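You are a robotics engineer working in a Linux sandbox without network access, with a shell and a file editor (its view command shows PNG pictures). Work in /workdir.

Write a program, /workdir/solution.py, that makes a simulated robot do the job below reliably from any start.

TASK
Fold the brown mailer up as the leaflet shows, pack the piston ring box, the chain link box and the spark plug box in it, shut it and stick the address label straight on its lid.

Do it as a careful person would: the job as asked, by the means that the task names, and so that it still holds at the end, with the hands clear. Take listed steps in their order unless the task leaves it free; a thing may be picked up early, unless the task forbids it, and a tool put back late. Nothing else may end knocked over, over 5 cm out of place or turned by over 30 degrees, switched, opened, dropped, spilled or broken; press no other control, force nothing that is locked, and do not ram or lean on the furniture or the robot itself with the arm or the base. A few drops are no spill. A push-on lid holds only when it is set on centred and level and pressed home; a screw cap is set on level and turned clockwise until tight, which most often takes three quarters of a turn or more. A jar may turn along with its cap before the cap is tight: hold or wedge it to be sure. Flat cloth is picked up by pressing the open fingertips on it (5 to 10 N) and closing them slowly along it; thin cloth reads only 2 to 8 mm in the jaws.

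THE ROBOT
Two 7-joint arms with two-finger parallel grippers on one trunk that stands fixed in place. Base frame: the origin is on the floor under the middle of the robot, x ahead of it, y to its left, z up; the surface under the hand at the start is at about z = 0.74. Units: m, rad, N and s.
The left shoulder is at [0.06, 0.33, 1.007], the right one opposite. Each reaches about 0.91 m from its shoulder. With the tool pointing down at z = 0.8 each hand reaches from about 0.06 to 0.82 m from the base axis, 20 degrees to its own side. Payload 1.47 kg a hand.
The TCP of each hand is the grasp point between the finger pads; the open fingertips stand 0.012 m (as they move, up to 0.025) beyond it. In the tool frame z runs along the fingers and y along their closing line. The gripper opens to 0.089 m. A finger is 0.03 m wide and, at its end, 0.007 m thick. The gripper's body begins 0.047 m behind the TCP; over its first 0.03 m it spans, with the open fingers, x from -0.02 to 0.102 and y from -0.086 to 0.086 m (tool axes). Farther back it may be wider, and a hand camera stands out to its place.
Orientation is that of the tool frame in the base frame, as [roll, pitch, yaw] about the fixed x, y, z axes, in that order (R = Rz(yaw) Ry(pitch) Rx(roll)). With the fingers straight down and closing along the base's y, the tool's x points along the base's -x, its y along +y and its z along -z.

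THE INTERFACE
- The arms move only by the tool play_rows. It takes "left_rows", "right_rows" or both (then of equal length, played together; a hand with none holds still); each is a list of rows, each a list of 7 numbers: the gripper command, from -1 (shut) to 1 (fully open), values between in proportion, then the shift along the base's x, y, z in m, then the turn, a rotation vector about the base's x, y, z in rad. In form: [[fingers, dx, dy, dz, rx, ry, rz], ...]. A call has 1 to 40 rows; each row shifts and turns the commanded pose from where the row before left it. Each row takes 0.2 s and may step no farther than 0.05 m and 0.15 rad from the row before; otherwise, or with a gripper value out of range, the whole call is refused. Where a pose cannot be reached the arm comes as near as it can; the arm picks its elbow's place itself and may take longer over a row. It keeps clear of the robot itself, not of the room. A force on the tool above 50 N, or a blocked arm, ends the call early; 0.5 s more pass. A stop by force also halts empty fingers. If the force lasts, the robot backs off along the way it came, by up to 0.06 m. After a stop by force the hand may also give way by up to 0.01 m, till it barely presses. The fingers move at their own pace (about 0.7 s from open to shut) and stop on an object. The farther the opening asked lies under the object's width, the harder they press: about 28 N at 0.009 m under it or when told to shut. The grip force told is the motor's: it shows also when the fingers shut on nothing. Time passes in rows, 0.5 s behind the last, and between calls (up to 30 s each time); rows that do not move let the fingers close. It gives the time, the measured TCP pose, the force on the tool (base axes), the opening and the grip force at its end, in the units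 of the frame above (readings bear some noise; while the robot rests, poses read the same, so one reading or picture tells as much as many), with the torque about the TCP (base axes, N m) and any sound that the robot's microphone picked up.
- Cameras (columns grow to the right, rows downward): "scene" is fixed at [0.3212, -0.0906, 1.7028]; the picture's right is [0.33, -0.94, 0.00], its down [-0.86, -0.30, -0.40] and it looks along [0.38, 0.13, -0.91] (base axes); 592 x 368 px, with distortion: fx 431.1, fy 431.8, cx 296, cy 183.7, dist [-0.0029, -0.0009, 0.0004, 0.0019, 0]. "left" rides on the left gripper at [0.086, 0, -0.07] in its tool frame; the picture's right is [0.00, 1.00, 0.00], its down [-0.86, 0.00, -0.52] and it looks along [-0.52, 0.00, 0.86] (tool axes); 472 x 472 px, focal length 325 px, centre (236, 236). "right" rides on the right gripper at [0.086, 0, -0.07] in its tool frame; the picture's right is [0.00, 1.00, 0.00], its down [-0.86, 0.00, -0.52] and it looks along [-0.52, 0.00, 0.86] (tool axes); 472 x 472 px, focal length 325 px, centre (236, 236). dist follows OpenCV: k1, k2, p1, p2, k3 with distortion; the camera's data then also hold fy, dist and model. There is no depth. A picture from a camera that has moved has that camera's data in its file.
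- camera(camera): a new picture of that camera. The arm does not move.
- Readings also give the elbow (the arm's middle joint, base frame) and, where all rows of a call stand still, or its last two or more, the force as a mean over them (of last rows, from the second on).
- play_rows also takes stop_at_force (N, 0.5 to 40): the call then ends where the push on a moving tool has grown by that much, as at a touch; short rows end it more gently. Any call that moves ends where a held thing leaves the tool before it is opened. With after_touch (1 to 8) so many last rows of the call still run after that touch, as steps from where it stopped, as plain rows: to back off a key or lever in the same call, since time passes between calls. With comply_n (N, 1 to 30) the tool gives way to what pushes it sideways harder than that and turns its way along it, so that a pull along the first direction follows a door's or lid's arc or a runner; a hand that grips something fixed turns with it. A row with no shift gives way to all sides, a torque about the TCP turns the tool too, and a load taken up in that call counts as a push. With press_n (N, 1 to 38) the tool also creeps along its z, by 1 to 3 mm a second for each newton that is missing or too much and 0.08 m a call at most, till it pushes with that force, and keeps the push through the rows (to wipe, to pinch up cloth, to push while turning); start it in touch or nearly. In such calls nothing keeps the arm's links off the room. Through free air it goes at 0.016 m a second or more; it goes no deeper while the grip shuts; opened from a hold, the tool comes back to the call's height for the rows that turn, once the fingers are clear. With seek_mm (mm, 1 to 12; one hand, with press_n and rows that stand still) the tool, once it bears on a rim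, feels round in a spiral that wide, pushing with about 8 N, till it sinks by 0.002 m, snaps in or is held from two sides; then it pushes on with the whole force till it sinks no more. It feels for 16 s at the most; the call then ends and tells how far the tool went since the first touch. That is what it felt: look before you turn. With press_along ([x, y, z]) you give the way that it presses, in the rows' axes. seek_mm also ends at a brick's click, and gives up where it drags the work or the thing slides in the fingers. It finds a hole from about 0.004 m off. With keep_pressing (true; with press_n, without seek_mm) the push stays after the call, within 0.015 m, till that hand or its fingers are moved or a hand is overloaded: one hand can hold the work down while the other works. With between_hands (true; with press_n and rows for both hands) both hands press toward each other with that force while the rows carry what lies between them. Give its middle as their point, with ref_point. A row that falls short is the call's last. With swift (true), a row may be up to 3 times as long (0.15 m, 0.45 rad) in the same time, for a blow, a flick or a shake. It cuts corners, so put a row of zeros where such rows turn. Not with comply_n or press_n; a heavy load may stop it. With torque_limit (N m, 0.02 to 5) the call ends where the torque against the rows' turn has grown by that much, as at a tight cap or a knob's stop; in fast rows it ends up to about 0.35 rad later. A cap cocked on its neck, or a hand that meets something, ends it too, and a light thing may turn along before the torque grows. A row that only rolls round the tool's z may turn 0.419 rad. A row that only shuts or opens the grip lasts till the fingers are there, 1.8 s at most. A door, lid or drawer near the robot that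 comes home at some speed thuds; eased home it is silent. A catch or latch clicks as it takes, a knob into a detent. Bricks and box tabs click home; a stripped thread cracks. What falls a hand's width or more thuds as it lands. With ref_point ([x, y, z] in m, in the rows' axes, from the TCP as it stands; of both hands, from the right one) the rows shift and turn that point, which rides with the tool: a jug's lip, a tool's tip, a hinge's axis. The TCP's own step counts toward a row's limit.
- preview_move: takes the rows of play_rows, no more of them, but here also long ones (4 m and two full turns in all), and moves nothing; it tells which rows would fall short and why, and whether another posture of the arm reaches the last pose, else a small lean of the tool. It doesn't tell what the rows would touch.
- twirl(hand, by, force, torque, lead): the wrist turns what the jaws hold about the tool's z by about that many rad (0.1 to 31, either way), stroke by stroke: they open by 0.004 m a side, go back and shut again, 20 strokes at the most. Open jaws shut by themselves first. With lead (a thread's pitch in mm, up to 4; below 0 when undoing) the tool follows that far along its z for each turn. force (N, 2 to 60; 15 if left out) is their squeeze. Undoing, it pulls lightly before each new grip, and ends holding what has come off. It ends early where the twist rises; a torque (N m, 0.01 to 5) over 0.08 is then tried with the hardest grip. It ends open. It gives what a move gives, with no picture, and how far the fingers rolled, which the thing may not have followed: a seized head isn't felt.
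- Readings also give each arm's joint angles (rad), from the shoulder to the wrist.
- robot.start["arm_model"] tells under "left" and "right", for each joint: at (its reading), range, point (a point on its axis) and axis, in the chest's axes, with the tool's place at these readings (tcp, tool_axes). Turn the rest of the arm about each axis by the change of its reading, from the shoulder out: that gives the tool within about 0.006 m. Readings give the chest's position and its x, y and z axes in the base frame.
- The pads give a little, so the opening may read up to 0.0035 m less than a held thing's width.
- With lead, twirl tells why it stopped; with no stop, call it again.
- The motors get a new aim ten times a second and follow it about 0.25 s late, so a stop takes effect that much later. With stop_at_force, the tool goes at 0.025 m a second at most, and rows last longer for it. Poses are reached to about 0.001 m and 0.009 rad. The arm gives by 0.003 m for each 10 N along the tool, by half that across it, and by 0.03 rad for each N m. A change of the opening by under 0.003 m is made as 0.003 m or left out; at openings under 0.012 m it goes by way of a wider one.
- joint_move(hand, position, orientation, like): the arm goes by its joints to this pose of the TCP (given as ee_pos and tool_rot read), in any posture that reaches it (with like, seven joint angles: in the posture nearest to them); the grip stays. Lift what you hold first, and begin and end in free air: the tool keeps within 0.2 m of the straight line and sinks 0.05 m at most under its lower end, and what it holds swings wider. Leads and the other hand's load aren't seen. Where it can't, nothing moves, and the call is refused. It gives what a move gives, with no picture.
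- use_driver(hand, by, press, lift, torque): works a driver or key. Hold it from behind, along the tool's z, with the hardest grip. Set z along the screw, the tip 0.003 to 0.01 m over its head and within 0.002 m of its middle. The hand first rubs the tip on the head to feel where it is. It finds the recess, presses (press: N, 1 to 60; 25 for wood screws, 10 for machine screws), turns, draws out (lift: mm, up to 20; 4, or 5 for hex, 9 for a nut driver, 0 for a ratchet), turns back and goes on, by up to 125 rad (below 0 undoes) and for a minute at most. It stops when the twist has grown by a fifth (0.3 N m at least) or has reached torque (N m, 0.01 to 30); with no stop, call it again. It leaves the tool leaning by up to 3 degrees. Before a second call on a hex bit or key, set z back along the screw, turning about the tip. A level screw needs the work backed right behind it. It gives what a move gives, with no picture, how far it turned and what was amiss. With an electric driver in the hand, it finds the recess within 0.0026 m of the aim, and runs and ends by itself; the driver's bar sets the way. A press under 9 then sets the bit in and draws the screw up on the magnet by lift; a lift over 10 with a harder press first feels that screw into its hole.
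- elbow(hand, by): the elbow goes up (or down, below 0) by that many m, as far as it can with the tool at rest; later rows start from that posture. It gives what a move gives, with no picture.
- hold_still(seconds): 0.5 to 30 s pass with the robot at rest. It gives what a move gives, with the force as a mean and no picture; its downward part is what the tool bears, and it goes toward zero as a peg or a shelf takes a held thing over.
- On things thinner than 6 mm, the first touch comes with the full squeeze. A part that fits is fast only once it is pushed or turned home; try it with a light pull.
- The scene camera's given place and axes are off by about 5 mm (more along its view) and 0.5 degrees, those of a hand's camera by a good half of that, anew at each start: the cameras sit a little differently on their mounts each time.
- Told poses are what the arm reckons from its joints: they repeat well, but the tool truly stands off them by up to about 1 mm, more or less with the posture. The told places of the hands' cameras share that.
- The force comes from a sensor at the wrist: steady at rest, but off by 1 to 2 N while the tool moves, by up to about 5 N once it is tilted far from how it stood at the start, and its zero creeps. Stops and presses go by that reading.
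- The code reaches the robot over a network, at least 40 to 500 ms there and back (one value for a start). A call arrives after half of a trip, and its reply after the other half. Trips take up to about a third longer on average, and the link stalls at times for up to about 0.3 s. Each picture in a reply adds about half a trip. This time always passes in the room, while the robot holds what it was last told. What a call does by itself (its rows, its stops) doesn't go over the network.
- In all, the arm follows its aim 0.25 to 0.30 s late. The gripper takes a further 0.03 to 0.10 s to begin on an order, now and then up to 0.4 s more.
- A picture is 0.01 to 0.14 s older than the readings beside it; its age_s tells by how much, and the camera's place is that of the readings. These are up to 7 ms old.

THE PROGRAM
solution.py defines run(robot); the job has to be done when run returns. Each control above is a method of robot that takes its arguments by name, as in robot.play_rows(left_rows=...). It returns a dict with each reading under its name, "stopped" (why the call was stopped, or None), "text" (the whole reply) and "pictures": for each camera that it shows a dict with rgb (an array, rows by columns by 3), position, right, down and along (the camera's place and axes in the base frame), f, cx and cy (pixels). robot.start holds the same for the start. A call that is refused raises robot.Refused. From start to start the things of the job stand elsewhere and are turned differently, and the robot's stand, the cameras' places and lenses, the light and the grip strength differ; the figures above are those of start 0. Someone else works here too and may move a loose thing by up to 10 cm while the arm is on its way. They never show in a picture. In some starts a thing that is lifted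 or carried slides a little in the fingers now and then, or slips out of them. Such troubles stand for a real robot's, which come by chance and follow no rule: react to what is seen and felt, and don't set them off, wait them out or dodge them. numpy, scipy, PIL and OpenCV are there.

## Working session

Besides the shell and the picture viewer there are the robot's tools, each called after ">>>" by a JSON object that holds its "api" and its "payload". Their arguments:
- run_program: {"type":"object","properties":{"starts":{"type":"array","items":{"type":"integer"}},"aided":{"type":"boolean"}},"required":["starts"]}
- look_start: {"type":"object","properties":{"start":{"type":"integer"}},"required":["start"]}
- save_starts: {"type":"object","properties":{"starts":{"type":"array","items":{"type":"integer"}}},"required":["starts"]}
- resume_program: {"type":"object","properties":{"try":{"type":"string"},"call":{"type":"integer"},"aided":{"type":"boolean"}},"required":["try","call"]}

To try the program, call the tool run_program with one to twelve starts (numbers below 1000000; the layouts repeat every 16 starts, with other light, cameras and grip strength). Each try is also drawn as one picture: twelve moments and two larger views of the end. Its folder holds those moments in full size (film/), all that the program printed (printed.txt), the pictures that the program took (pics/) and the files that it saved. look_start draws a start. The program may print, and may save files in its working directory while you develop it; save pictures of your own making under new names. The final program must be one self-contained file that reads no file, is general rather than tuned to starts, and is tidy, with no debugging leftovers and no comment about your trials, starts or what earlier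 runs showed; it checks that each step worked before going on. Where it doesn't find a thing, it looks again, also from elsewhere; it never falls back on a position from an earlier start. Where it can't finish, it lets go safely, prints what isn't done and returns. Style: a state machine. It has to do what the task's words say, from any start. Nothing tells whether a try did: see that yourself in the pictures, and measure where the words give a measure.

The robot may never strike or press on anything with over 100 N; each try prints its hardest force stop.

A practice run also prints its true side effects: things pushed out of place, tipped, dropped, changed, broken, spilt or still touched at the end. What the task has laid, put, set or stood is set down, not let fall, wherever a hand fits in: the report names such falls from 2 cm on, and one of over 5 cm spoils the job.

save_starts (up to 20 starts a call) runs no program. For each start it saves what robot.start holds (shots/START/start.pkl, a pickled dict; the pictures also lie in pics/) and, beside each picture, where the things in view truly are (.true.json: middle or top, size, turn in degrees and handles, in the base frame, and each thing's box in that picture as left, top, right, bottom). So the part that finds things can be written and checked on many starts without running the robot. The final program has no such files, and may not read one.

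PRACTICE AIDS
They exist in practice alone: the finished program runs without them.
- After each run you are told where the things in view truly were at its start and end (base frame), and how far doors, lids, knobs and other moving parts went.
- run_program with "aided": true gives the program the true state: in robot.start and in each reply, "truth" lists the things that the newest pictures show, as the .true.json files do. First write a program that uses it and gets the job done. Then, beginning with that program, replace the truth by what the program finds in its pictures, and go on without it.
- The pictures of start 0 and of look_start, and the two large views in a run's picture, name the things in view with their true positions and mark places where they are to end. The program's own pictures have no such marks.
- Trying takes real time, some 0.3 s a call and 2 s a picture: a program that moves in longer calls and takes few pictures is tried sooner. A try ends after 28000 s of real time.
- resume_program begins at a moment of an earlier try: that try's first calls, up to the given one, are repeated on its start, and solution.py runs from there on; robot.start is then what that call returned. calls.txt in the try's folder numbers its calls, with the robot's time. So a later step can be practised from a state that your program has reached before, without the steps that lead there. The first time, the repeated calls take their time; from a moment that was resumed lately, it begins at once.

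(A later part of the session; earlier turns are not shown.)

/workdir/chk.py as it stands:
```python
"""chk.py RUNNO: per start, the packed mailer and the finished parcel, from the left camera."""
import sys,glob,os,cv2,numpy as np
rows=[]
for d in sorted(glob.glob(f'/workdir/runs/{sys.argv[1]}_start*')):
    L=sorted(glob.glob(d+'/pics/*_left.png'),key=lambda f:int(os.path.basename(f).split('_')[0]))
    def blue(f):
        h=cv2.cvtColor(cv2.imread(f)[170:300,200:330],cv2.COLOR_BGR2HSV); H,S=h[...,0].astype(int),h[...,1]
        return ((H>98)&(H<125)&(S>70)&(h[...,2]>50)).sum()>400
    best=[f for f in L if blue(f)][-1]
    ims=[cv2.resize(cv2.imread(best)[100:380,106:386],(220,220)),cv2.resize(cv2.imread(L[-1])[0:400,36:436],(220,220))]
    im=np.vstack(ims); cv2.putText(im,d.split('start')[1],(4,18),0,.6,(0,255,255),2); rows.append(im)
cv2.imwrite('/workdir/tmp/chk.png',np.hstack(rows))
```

View /workdir/tmp/chk.png

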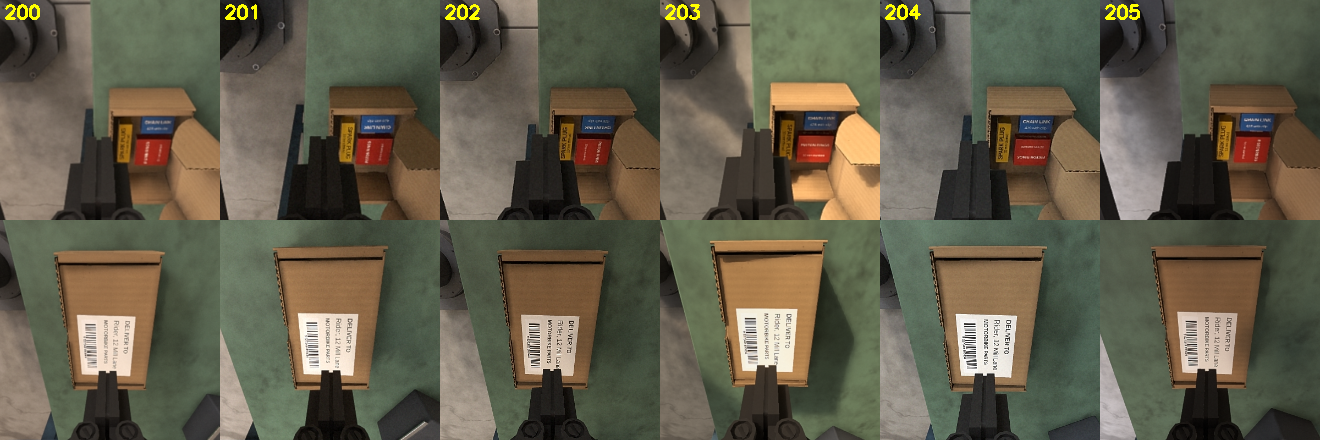

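>>> {"api": "run_program", "payload": {"starts": [206,207,208,209,210,211]}}

```text
start 206: the program ran to its end; ended at 1507 s after 609 calls; force stops 0; side effects: none; picture: runs/128_start206/film.png
truly, at the start (base frame, m): brown mailer middle [0.528, 0.063, 0.741], turned -91.0 degrees; piston ring box middle [0.742, 0.257, 0.748], turned -129.0 degrees; brown mailer inside top [0.532, 0.062, 0.743], turned -91.0 degrees; chain link box middle [0.659, 0.275, 0.748], turned -154.0 degrees; spark plug box middle [0.634, 0.371, 0.75], turned 124.0 degrees; address label middle [0.582, -0.234, 0.815], turned -118.0 degrees; brown mailer left inner wall middle [0.531, 0.254, 0.741], turned to 0.0 degrees (shut 90.0, open 0.0); brown mailer left wall top middle [0.53, 0.22, 0.741], turned to 0.0 degrees (shut 90.0, open 0.0); brown mailer left front ear middle [0.445, 0.175, 0.741], turned to -0.0 degrees (shut 90.0, open 0.0); brown mailer left outer wall middle [0.53, 0.185, 0.741], turned to -0.0 degrees (shut 90.0, open 0.0); brown mailer right inner wall middle [0.525, -0.129, 0.741], turned to 0.0 degrees (shut 90.0, open 0.0); brown mailer right front ear middle [0.442, -0.047, 0.741], turned to -0.0 degrees (shut 90.0, open 0.0); brown mailer right wall top middle [0.525, -0.095, 0.741], turned to 0.0 degrees (shut 90.0, open 0.0); brown mailer right outer wall middle [0.526, -0.06, 0.741], turned to -0.0 degrees (shut 90.0, open 0.0); brown mailer left back ear middle [0.614, 0.172, 0.741], turned to 0.0 degrees (shut 90.0, open 0.0); new cylinder barrel middle [0.44, 0.528, 0.778], turned -90.0 degrees
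truly, at the end (base frame, m): brown mailer middle [0.525, 0.081, 0.741], turned -90.0 degrees; address label middle [0.523, 0.062, 0.804], turned -91.0 degrees; brown mailer right wall top middle [0.525, -0.007, 0.805], turned to 77.1 degrees (shut 90.0, open 0.0); brown mailer left wall top middle [0.526, 0.169, 0.805], turned to 80.0 degrees (shut 90.0, open 0.0); brown mailer right lid wing middle [0.527, 0.003, 0.779], turned to 94.5 degrees (shut 90.0, open 0.0); brown mailer left lid wing middle [0.527, 0.158, 0.779], turned to 95.3 degrees (shut 90.0, open 0.0); brown mailer right outer wall middle [0.525, -0.01, 0.773], turned to 89.7 degrees (shut 90.0, open 0.0); brown mailer left outer wall middle [0.526, 0.172, 0.773], turned to 89.6 degrees (shut 90.0, open 0.0); brown mailer right inner wall middle [0.525, -0.003, 0.775], turned to 102.1 degrees (shut 90.0, open 0.0); brown mailer left inner wall middle [0.526, 0.165, 0.775], turned to 99.2 degrees (shut 90.0, open 0.0); brown mailer lid middle [0.526, 0.081, 0.802], turned to 91.5 degrees (shut 90.0, open 0.0); brown mailer back wall middle [0.579, 0.081, 0.773], turned to 91.0 degrees (shut 90.0, open 0.0); label feeder middle [0.624, -0.257, 0.777], turned -117.0 degrees; brown mailer front wall middle [0.471, 0.081, 0.773], turned to 89.4 degrees (shut 90.0, open 0.0); brown mailer tuck flap middle [0.474, 0.081, 0.772], turned to 88.1 degrees (shut 90.0, open 0.0); new cylinder barrel middle [0.44, 0.528, 0.778], turned -90.0 degrees
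truly, parts that move: brown mailer left inner wall turns from 90 (shut) to 0 (open) degrees: 0 at the start, 0 to 154.5 on the way, 99.2 at the end; brown mailer left wall top turns from 90 (shut) to 0 (open) degrees: 0 at the start, -0.2 to 84.9 on the way, 80 at the end; brown mailer left front ear turns from 90 (shut) to 0 (open) degrees: -0 at the start, -28.4 to 152.3 on the way, 89.5 at the end; brown mailer left outer wall turns from 90 (shut) to 0 (open) degrees: -0 at the start, -0 to 90.5 on the way, 89.6 at the end; brown mailer right inner wall turns from 90 (shut) to 0 (open) degrees: 0 at the start, 0 to 154.6 on the way, 102.1 at the end; brown mailer right front ear turns from 90 (shut) to 0 (open) degrees: -0 at the start, -28.4 to 152.1 on the way, 89.5 at the end; brown mailer right wall top turns from 90 (shut) to 0 (open) degrees: 0 at the start, -0.1 to 80.9 on the way, 77.1 at the end; brown mailer right outer wall turns from 90 (shut) to 0 (open) degrees: -0 at the start, -0 to 90.5 on the way, 89.7 at the end

start 207: the program ran to its end; ended at 1593 s after 640 calls; force stops 0; side effects: none; picture: runs/128_start207/film.png
truly, at the start (base frame, m): brown mailer middle [0.562, 0.033, 0.741], turned -107.0 degrees; piston ring box middle [0.671, 0.363, 0.748], turned 52.0 degrees; brown mailer inside top [0.565, 0.032, 0.743], turned -107.0 degrees; chain link box middle [0.773, 0.255, 0.748], turned -103.0 degrees; spark plug box middle [0.773, 0.358, 0.75], turned 93.0 degrees; address label middle [0.693, -0.323, 0.815], turned -97.0 degrees; brown mailer right front ear middle [0.449, -0.049, 0.741], turned to -0.0 degrees (shut 90.0, open 0.0); brown mailer right wall top middle [0.515, -0.117, 0.741],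 turned to 0.0 degrees (shut 90.0, open 0.0); brown mailer right outer wall middle [0.526, -0.084, 0.741], turned to -0.0 degrees (shut 90.0, open 0.0); brown mailer right inner wall middle [0.505, -0.15, 0.741], turned to 0.0 degrees (shut 90.0, open 0.0); brown mailer front wall middle [0.48, 0.058, 0.741], turned to 0.0 degrees (shut 90.0, open 0.0); brown mailer right back ear middle [0.609, -0.098, 0.741], turned to 0.0 degrees (shut 90.0, open 0.0); brown mailer back wall middle [0.644, 0.008, 0.741], turned to -0.0 degrees (shut 90.0, open 0.0); new cylinder barrel middle [0.54, 0.478, 0.778], turned -90.0 degrees; brown mailer right lid wing middle [0.694, -0.115, 0.741], turned to 0.0 degrees (shut 90.0, open 0.0); brown mailer left front ear middle [0.514, 0.164, 0.741], turned to -0.0 degrees (shut 90.0, open 0.0)
truly, at the end (base frame, m): brown mailer middle [0.522, 0.004, 0.741], turned -92.0 degrees; address label middle [0.518, -0.016, 0.804], turned -93.0 degrees; brown mailer left wall top middle [0.525, 0.091, 0.805], turned to 77.8 degrees (shut 90.0, open 0.0); brown mailer right wall top middle [0.518, -0.084, 0.805], turned to 76.9 degrees (shut 90.0, open 0.0); brown mailer left lid wing middle [0.526, 0.082, 0.779], turned to 93.2 degrees (shut 90.0, open 0.0); brown mailer left outer wall middle [0.525, 0.095, 0.773], turned to 89.7 degrees (shut 90.0, open 0.0); brown mailer right lid wing middle [0.52, -0.073, 0.779], turned to 96.5 degrees (shut 90.0, open 0.0); brown mailer left inner wall middle [0.525, 0.088, 0.775], turned to 101.4 degrees (shut 90.0, open 0.0); brown mailer right outer wall middle [0.518, -0.087, 0.773], turned to 89.7 degrees (shut 90.0, open 0.0); brown mailer right inner wall middle [0.518, -0.08, 0.775], turned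 to 102.2 degrees (shut 90.0, open 0.0); brown mailer lid middle [0.522, 0.004, 0.802], turned to 91.5 degrees (shut 90.0, open 0.0); brown mailer back wall middle [0.575, 0.002, 0.773], turned to 91.0 degrees (shut 90.0, open 0.0); brown mailer front wall middle [0.467, 0.006, 0.773], turned to 89.4 degrees (shut 90.0, open 0.0); brown mailer tuck flap middle [0.47, 0.006, 0.772], turned to 88.1 degrees (shut 90.0, open 0.0); label feeder middle [0.736, -0.328, 0.777], turned -99.0 degrees; new cylinder barrel middle [0.54, 0.478, 0.778], turned -90.0 degrees
truly, parts that move: brown mailer right front ear turns from 90 (shut) to 0 (open) degrees: -0 at the start, -42.5 to 151.1 on the way, 89.5 at the end; brown mailer right wall top turns from 90 (shut) to 0 (open) degrees: 0 at the start, -0.3 to 81.6 on the way, 76.9 at the end; brown mailer right outer wall turns from 90 (shut) to 0 (open) degrees: -0 at the start, -0.1 to 90.5 on the way, 89.7 at the end; brown mailer right inner wall turns from 90 (shut) to 0 (open) degrees: 0 at the start, 0 to 154.5 on the way, 102.2 at the end; brown mailer front wall turns from 90 (shut) to 0 (open) degrees: 0 at the start, -3.1 to 150.5 on the way, 89.4 at the end; brown mailer right back ear turns from 90 (shut) to 0 (open) degrees: 0 at the start, -48.8 to 151.2 on the way, 89.5 at the end; brown mailer back wall turns from 90 (shut) to 0 (open) degrees: -0 at the start, -0 to 152.4 on the way, 91 at the end; brown mailer right lid wing turns from 90 (shut) to 0 (open) degrees: 0 at the start, -1 to 162.4 on the way, 96.5 at the end

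start 208: the program ran to its end; ended at 1315 s after 628 calls; force stops 0; side effects: none; picture: runs/128_start208/film.png
truly, at the start (base frame, m): brown mailer middle [0.573, 0.088, 0.741], turned -115.0 degrees; piston ring box middle [0.814, 0.246, 0.748], turned -128.0 degrees; brown mailer inside top [0.576, 0.086, 0.743], turned -115.0 degrees; chain link box middle [0.562, 0.331, 0.748], turned 168.0 degrees; spark plug box middle [0.79, 0.338, 0.75], turned 3.0 degrees; address label middle [0.71, -0.266, 0.815], turned -100.0 degrees; brown mailer right inner wall middle [0.492, -0.086, 0.741], turned to 0.0 degrees (shut 90.0, open 0.0); brown mailer right wall top middle [0.506, -0.055, 0.741], turned to 0.0 degrees (shut 90.0, open 0.0); brown mailer right front ear middle [0.45, 0.022, 0.741], turned to -0.0 degrees (shut 90.0, open 0.0); brown mailer right outer wall middle [0.521, -0.024, 0.741], turned to -0.0 degrees (shut 90.0, open 0.0); brown mailer left front ear middle [0.543, 0.224, 0.741], turned to -0.0 degrees (shut 90.0, open 0.0); brown mailer front wall middle [0.495, 0.123, 0.741], turned to 0.0 degrees (shut 90.0, open 0.0); new cylinder barrel middle [0.54, 0.478, 0.778], turned -90.0 degrees; brown mailer right back ear middle [0.602, -0.049, 0.741], turned to 0.0 degrees (shut 90.0, open 0.0); brown mailer left outer wall middle [0.624, 0.199, 0.741], turned to -0.0 degrees (shut 90.0, open 0.0); brown mailer left wall top middle [0.639, 0.23, 0.741], turned to 0.0 degrees (shut 90.0, open 0.0)
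truly, at the end (base frame, m): brown mailer middle [0.517, -0.007, 0.741], turned -92.0 degrees; address label middle [0.513, -0.026, 0.804], turned -93.0 degrees; brown mailer left wall top middle [0.52, 0.081, 0.805], turned to 80.0 degrees (shut 90.0, open 0.0); brown mailer right wall top middle [0.514, -0.095, 0.805], turned to 77.7 degrees (shut 90.0, open 0.0); brown mailer left lid wing middle [0.521, 0.07, 0.779], turned to 95.7 degrees (shut 90.0, open 0.0); brown mailer left outer wall middle [0.52, 0.084, 0.773], turned to 89.6 degrees (shut 90.0, open 0.0); brown mailer right lid wing middle [0.516, -0.084, 0.779], turned to 95.0 degrees (shut 90.0, open 0.0); brown mailer left inner wall middle [0.52, 0.077, 0.775], turned to 99.2 degrees (shut 90.0, open 0.0); brown mailer right outer wall middle [0.514, -0.098, 0.773], turned to 89.7 degrees (shut 90.0, open 0.0); brown mailer right inner wall middle [0.514, -0.091, 0.775], turned to 101.5 degrees (shut 90.0, open 0.0); brown mailer lid middle [0.517, -0.007, 0.802], turned to 91.5 degrees (shut 90.0, open 0.0); brown mailer back wall middle [0.57, -0.009, 0.773], turned to 91.0 degrees (shut 90.0, open 0.0); brown mailer front wall middle [0.463, -0.005, 0.773], turned to 89.4 degrees (shut 90.0, open 0.0); brown mailer tuck flap middle [0.466, -0.005, 0.772], turned to 88.1 degrees (shut 90.0, open 0.0); label feeder middle [0.755, -0.274, 0.777], turned -100.0 degrees; new cylinder barrel middle [0.54, 0.478, 0.778], turned -90.0 degrees
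truly, parts that move: brown mailer right inner wall turns from 90 (shut) to 0 (open) degrees: 0 at the start, 0 to 154.5 on the way, 101.5 at the end; brown mailer right wall top turns from 90 (shut) to 0 (open) degrees: 0 at the start, 0 to 84.5 on the way, 77.7 at the end; brown mailer right front ear turns from 90 (shut) to 0 (open) degrees: -0 at the start, -40.5 to 149.8 on the way, 89.5 at the end; brown mailer right outer wall turns from 90 (shut) to 0 (open) degrees: -0 at the start, -0.1 to 90.5 on the way, 89.7 at the end; brown mailer left front ear turns from 90 (shut) to 0 (open) degrees: -0 at the start, -40.5 to 153.9 on the way, 89.5 at the end; brown mailer front wall turns from 90 (shut) to 0 (open) degrees: 0 at the start, -3.1 to 150 on the way, 89.4 at the end; brown mailer right back ear turns from 90 (shut) to 0 (open) degrees: 0 at the start, -48.3 to 151.6 on the way, 89.5 at the end; brown mailer left outer wall turns from 90 (shut) to 0 (open) degrees: -0 at the start, -0.1 to 90.5 on the way, 89.6 at the end

start 209: the program ran to its end; ended at 1505 s after 649 calls; force stops 0; side effects: none; picture: runs/128_start209/film.png
truly, at the start (base frame, m): brown mailer middle [0.454, -0.142, 0.741], turned -81.0 degrees; piston ring box middle [0.708, 0.054, 0.748], turned 110.0 degrees; brown mailer inside top [0.458, -0.141, 0.743], turned -81.0 degrees; chain link box middle [0.571, 0.142, 0.748], turned -66.0 degrees; spark plug box middle [0.624, 0.244, 0.75], turned -107.0 degrees; address label middle [0.594, -0.346, 0.815], turned -84.0 degrees; new cylinder barrel middle [0.44, 0.378, 0.778], turned -90.0 degrees; new cylinder head middle [0.567, 0.378, 0.766], turned -90.0 degrees; brown mailer left inner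 wall middle [0.425, 0.048, 0.741], turned to 0.0 degrees (shut 90.0, open 0.0); brown mailer left wall top middle [0.43, 0.014, 0.741], turned to 0.0 degrees (shut 90.0, open 0.0); brown mailer left back ear middle [0.52, -0.019, 0.741], turned to 0.0 degrees (shut 90.0, open 0.0); brown mailer left outer wall middle [0.435, -0.021, 0.741], turned to -0.0 degrees (shut 90.0, open 0.0); brown mailer left lid wing middle [0.606, -0.015, 0.741], turned to 0.0 degrees (shut 90.0, open 0.0); brown mailer right front ear middle [0.387, -0.264, 0.741], turned to -0.0 degrees (shut 90.0, open 0.0); finned cam cover middle [0.685, 0.383, 0.752], turned -90.0 degrees; brown mailer right outer wall middle [0.472, -0.263, 0.741], turned to -0.0 degrees (shut 90.0, open 0.0)
truly, at the end (base frame, m): brown mailer middle [0.526, 0.006, 0.741], turned -90.0 degrees; address label middle [0.522, -0.013, 0.804], turned -91.0 degrees; brown mailer right wall top middle [0.526, -0.081, 0.805], turned to 78.1 degrees (shut 90.0, open 0.0); brown mailer left wall top middle [0.526, 0.094, 0.805], turned to 79.4 degrees (shut 90.0, open 0.0); brown mailer left lid wing middle [0.527, 0.084, 0.779], turned to 94.4 degrees (shut 90.0, open 0.0); brown mailer right lid wing middle [0.527, -0.07, 0.779], turned to 96.4 degrees (shut 90.0, open 0.0); brown mailer left outer wall middle [0.526, 0.097, 0.773], turned to 89.7 degrees (shut 90.0, open 0.0); brown mailer right outer wall middle [0.526, -0.085, 0.773], turned to 89.7 degrees (shut 90.0, open 0.0); brown mailer right inner wall middle [0.526, -0.077, 0.775], turned to 101.1 degrees (shut 90.0, open 0.0); brown mailer left inner wall middle [0.526, 0.09, 0.775], turned to 99.8 degrees (shut 90.0, open 0.0); brown mailer lid middle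 [0.526, 0.006, 0.802], turned to 91.5 degrees (shut 90.0, open 0.0); brown mailer back wall middle [0.579, 0.007, 0.773], turned to 91.0 degrees (shut 90.0, open 0.0); brown mailer front wall middle [0.471, 0.006, 0.773], turned to 89.4 degrees (shut 90.0, open 0.0); brown mailer tuck flap middle [0.474, 0.006, 0.772], turned to 88.1 degrees (shut 90.0, open 0.0); label feeder middle [0.641, -0.341, 0.777], turned -83.0 degrees; new cylinder barrel middle [0.44, 0.378, 0.778], turned -90.0 degrees
truly, parts that move: brown mailer left inner wall turns from 90 (shut) to 0 (open) degrees: 0 at the start, -0.1 to 154.5 on the way, 99.8 at the end; brown mailer left wall top turns from 90 (shut) to 0 (open) degrees: 0 at the start, -0.1 to 82.2 on the way, 79.4 at the end; brown mailer left back ear turns from 90 (shut) to 0 (open) degrees: 0 at the start, -53.7 to 153.5 on the way, 89.5 at the end; brown mailer left outer wall turns from 90 (shut) to 0 (open) degrees: -0 at the start, -0.1 to 90.5 on the way, 89.7 at the end; brown mailer left lid wing turns from 90 (shut) to 0 (open) degrees: 0 at the start, -1.5 to 160.3 on the way, 94.4 at the end; brown mailer right front ear turns from 90 (shut) to 0 (open) degrees: -0 at the start, -34.8 to 152.3 on the way, 89.5 at the end; brown mailer right outer wall turns from 90 (shut) to 0 (open) degrees: -0 at the start, -0.1 to 90.5 on the way, 89.7 at the end; brown mailer lid turns from 90 (shut) to 0 (open) degrees: -0 at the start, -63.7 to 91.5 on the way, 91.5 at the end

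start 210: the program ran to its end; ended at 1569 s after 651 calls; force stops 3, the hardest at 50 N; side effects: none; picture: runs/128_start210/film.png
truly, at the start (base frame, m): brown mailer middle [0.335, -0.14, 0.741], turned -88.0 degrees; piston ring box middle [0.631, -0.004, 0.748], turned 128.0 degrees; brown mailer inside top [0.339, -0.14, 0.743], turned -88.0 degrees; chain link box middle [0.602, 0.131, 0.748], turned 57.0 degrees; spark plug box middle [0.347, 0.248, 0.75], turned 26.0 degrees; address label middle [0.588, -0.335, 0.815], turned -90.0 degrees; finned cam cover middle [0.585, 0.383, 0.752], turned -90.0 degrees; new cylinder head middle [0.467, 0.378, 0.766], turned -90.0 degrees; brown mailer right back ear middle [0.422, -0.249, 0.741], turned to 0.0 degrees (shut 90.0, open 0.0); brown mailer back wall middle [0.42, -0.138, 0.741], turned to -0.0 degrees (shut 90.0, open 0.0); brown mailer right outer wall middle [0.338, -0.263, 0.741], turned to -0.0 degrees (shut 90.0, open 0.0); brown mailer right lid wing middle [0.507, -0.238, 0.741], turned to 0.0 degrees (shut 90.0, open 0.0); top end leaflet middle [0.794, 0.395, 0.873], turned -90.0 degrees; brown mailer lid middle [0.504, -0.135, 0.741], turned to -0.0 degrees (shut 90.0, open 0.0); brown mailer right wall top middle [0.339, -0.297, 0.741], turned to 0.0 degrees (shut 90.0, open 0.0); new cylinder barrel middle [0.34, 0.378, 0.778], turned -90.0 degrees
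truly, at the end (base frame, m): brown mailer middle [0.527, -0.009, 0.741], turned -90.0 degrees; address label middle [0.525, -0.029, 0.804], turned -91.0 degrees; brown mailer right wall top middle [0.528, -0.097, 0.805], turned to 80.9 degrees (shut 90.0, open 0.0); brown mailer left wall top middle [0.527, 0.079, 0.805], turned to 83.4 degrees (shut 90.0, open 0.0); brown mailer right lid wing middle [0.529, -0.086, 0.779], turned to 95.8 degrees (shut 90.0, open 0.0); brown mailer right outer wall middle [0.528, -0.1, 0.773], turned to 89.6 degrees (shut 90.0, open 0.0); brown mailer left lid wing middle [0.529, 0.069, 0.779], turned to 93.7 degrees (shut 90.0, open 0.0); brown mailer right inner wall middle [0.528, -0.093, 0.775], turned to 98.3 degrees (shut 90.0, open 0.0); brown mailer left outer wall middle [0.527, 0.082, 0.773], turned to 89.6 degrees (shut 90.0, open 0.0); brown mailer left inner wall middle [0.527, 0.075, 0.774], turned to 95.9 degrees (shut 90.0, open 0.0); brown mailer lid middle [0.528, -0.009, 0.802], turned to 91.5 degrees (shut 90.0, open 0.0); label feeder middle [0.635, -0.335, 0.777], turned -91.0 degrees; brown mailer back wall middle [0.581, -0.009, 0.773], turned to 91.0 degrees (shut 90.0, open 0.0); brown mailer front wall middle [0.473, -0.009, 0.773], turned to 89.4 degrees (shut 90.0, open 0.0); brown mailer tuck flap middle [0.476, -0.009, 0.772], turned to 88.1 degrees (shut 90.0, open 0.0); new cylinder head middle [0.467, 0.378, 0.766], turned -90.0 degrees
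truly, parts that move: brown mailer right back ear turns from 90 (shut) to 0 (open) degrees: 0 at the start, -56.8 to 151.8 on the way, 89.5 at the end; brown mailer back wall turns from 90 (shut) to 0 (open) degrees: -0 at the start, -0 to 154.6 on the way, 91 at the end; brown mailer right outer wall turns from 90 (shut) to 0 (open) degrees: -0 at the start, -0 to 90.5 on the way, 89.6 at the end; brown mailer right lid wing turns from 90 (shut) to 0 (open) degrees: 0 at the start, -0.7 to 161.8 on the way, 95.8 at the end; brown mailer lid turns from 90 (shut) to 0 (open) degrees: -0 at the start, -67.6 to 91.5 on the way, 91.5 at the end; brown mailer right wall top turns from 90 (shut) to 0 (open) degrees: 0 at the start, 0 to 85.3 on the way, 80.9 at the end; brown mailer front wall turns from 90 (shut) to 0 (open) degrees: -0 at the start, -0 to 150.9 on the way, 89.4 at the end; brown mailer left outer wall turns from 90 (shut) to 0 (open) degrees: -0 at the start, -0 to 90.5 on the way, 89.6 at the end

start 211: the program ran to its end; ended at 1352 s after 649 calls; force stops 0; side effects: none; picture: runs/128_start211/film.png
truly, at the start (base frame, m): brown mailer middle [0.561, -0.011, 0.741], turned 15.0 degrees; piston ring box middle [0.674, 0.319, 0.748], turned 99.0 degrees; brown mailer inside top [0.56, -0.007, 0.743], turned 15.0 degrees; chain link box middle [0.487, 0.364, 0.748], turned 101.0 degrees; spark plug box middle [0.594, 0.395, 0.75], turned 179.0 degrees; address label middle [0.636, -0.201, 0.815], turned -124.0 degrees; brown mailer left inner wall middle [0.375, -0.059, 0.741], turned to 0.0 degrees (shut 90.0, open 0.0); brown mailer left wall top middle [0.409, -0.051, 0.741], turned to -0.0 degrees (shut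 90.0, open 0.0); brown mailer left outer wall middle [0.442, -0.042, 0.741], turned to -0.0 degrees (shut 90.0, open 0.0); brown mailer left back ear middle [0.432, 0.042, 0.741], turned to 0.0 degrees (shut 90.0, open 0.0); brown mailer left front ear middle [0.474, -0.12, 0.741], turned to -0.0 degrees (shut 90.0, open 0.0); brown mailer tuck flap middle [0.498, 0.231, 0.741], turned to -0.0 degrees (shut 90.0, open 0.0); brown mailer left lid wing middle [0.419, 0.127, 0.741], turned to 0.0 degrees (shut 90.0, open 0.0); brown mailer back wall middle [0.539, 0.072, 0.741], turned to -0.0 degrees (shut 90.0, open 0.0); brown mailer front wall middle [0.582, -0.093, 0.741], turned to 0.0 degrees (shut 90.0, open 0.0); new cylinder barrel middle [0.44, 0.528, 0.778], turned -90.0 degrees
truly, at the end (base frame, m): brown mailer middle [0.525, 0.011, 0.741], turned -90.0 degrees; address label middle [0.521, -0.008, 0.804], turned -91.0 degrees; brown mailer right wall top middle [0.525, -0.076, 0.805], turned to 81.1 degrees (shut 90.0, open 0.0); brown mailer left wall top middle [0.525, 0.099, 0.805], turned to 80.9 degrees (shut 90.0, open 0.0); brown mailer right lid wing middle [0.526, -0.065, 0.779], turned to 96.5 degrees (shut 90.0, open 0.0); brown mailer left lid wing middle [0.526, 0.09, 0.779], turned to 91.5 degrees (shut 90.0, open 0.0); brown mailer right outer wall middle [0.525, -0.08, 0.773], turned to 89.6 degrees (shut 90.0, open 0.0); brown mailer left outer wall middle [0.525, 0.102, 0.773], turned to 89.6 degrees (shut 90.0, open 0.0); brown mailer right inner wall middle [0.525, -0.072, 0.775], turned to 98.1 degrees (shut 90.0, open 0.0); brown mailer left inner wall middle [0.525, 0.095, 0.775], turned to 98.4 degrees (shut 90.0, open 0.0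); brown mailer lid middle [0.525, 0.011, 0.802], turned to 91.5 degrees (shut 90.0, open 0.0); label feeder middle [0.676, -0.227, 0.777], turned -124.0 degrees; brown mailer back wall middle [0.578, 0.011, 0.773], turned to 91.0 degrees (shut 90.0, open 0.0); brown mailer front wall middle [0.47, 0.012, 0.773], turned to 89.4 degrees (shut 90.0, open 0.0); brown mailer tuck flap middle [0.473, 0.012, 0.772], turned to 88.1 degrees (shut 90.0, open 0.0); new cylinder barrel middle [0.44, 0.528, 0.778], turned -90.0 degrees
truly, parts that move: brown mailer left inner wall turns from 90 (shut) to 0 (open) degrees: 0 at the start, 0 to 154.6 on the way, 98.4 at the end; brown mailer left wall top turns from 90 (shut) to 0 (open) degrees: -0 at the start, -0.4 to 84.8 on the way, 80.9 at the end; brown mailer left outer wall turns from 90 (shut) to 0 (open) degrees: -0 at the start, -0.1 to 90.5 on the way, 89.6 at the end; brown mailer left back ear turns from 90 (shut) to 0 (open) degrees: 0 at the start, -56.1 to 155 on the way, 89.5 at the end; brown mailer left front ear turns from 90 (shut) to 0 (open) degrees: -0 at the start, -36.9 to 152.6 on the way, 89.5 at the end; brown mailer tuck flap turns from 90 (shut) to 0 (open) degrees: -0 at the start, -0 to 108.1 on the way, 88.1 at the end; brown mailer left lid wing turns from 90 (shut) to 0 (open) degrees: 0 at the start, -1.5 to 158.2 on the way, 91.5 at the end; brown mailer back wall turns from 90 (shut) to 0 (open) degrees: -0 at the start, -0.1 to 154.4 on the way, 91 at the end
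```

```bash
cd /workdir && python3 chk.py 128
```

```text
(no output)
```

View /workdir/tmp/chk.png

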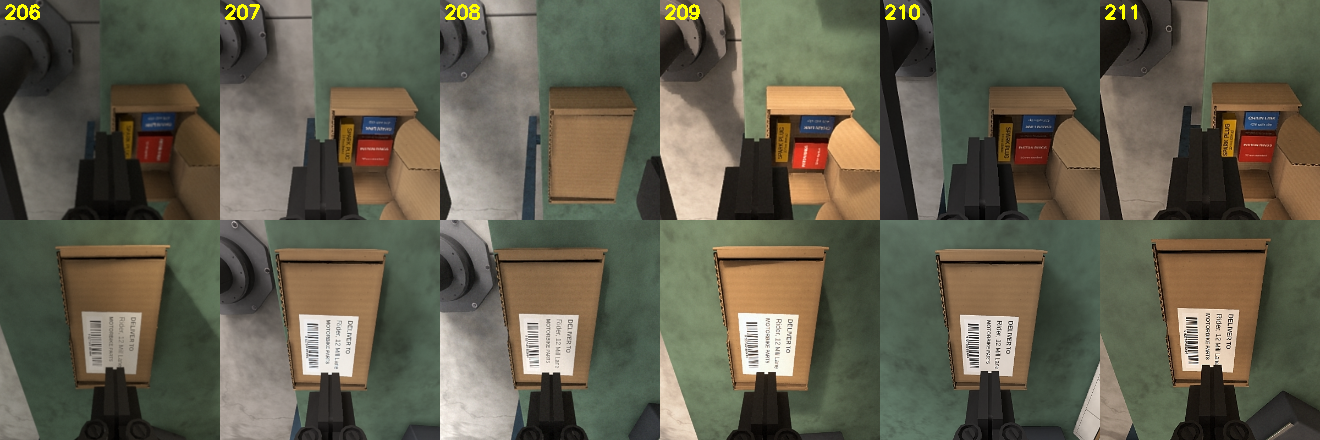

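```bash
cd /workdir && python3 - <<'P'
import glob,os,cv2,numpy as np
L=sorted(glob.glob('runs/128_start208/pics/*_left.png'),key=lambda f:int(os.path.basename(f).split('_')[0]))
def red(f):
    h=cv2.cvtColor(cv2.imread(f)[170:330,200:330],cv2.COLOR_BGR2HSV); H,S=h[...,0].astype(int),h[...,1]
    return (((H<5)|(H>172))&(S>140)&(h[...,2]>60)).sum()>400
b=[f for f in L if red(f)][-1]; print(b); cv2.imwrite('tmp/p208.png',cv2.imread(b))
P
grep -vn "s play_rows$\|s camera$\|s joint_move$\|s hold_still$" runs/128_start210/calls.txt | head; grep -vn "s play_rows$\|s camera$\|s joint_move$\|s hold_still$" runs/127_start200/calls.txt | head
```

```text
runs/128_start208/pics/560_left.png
```

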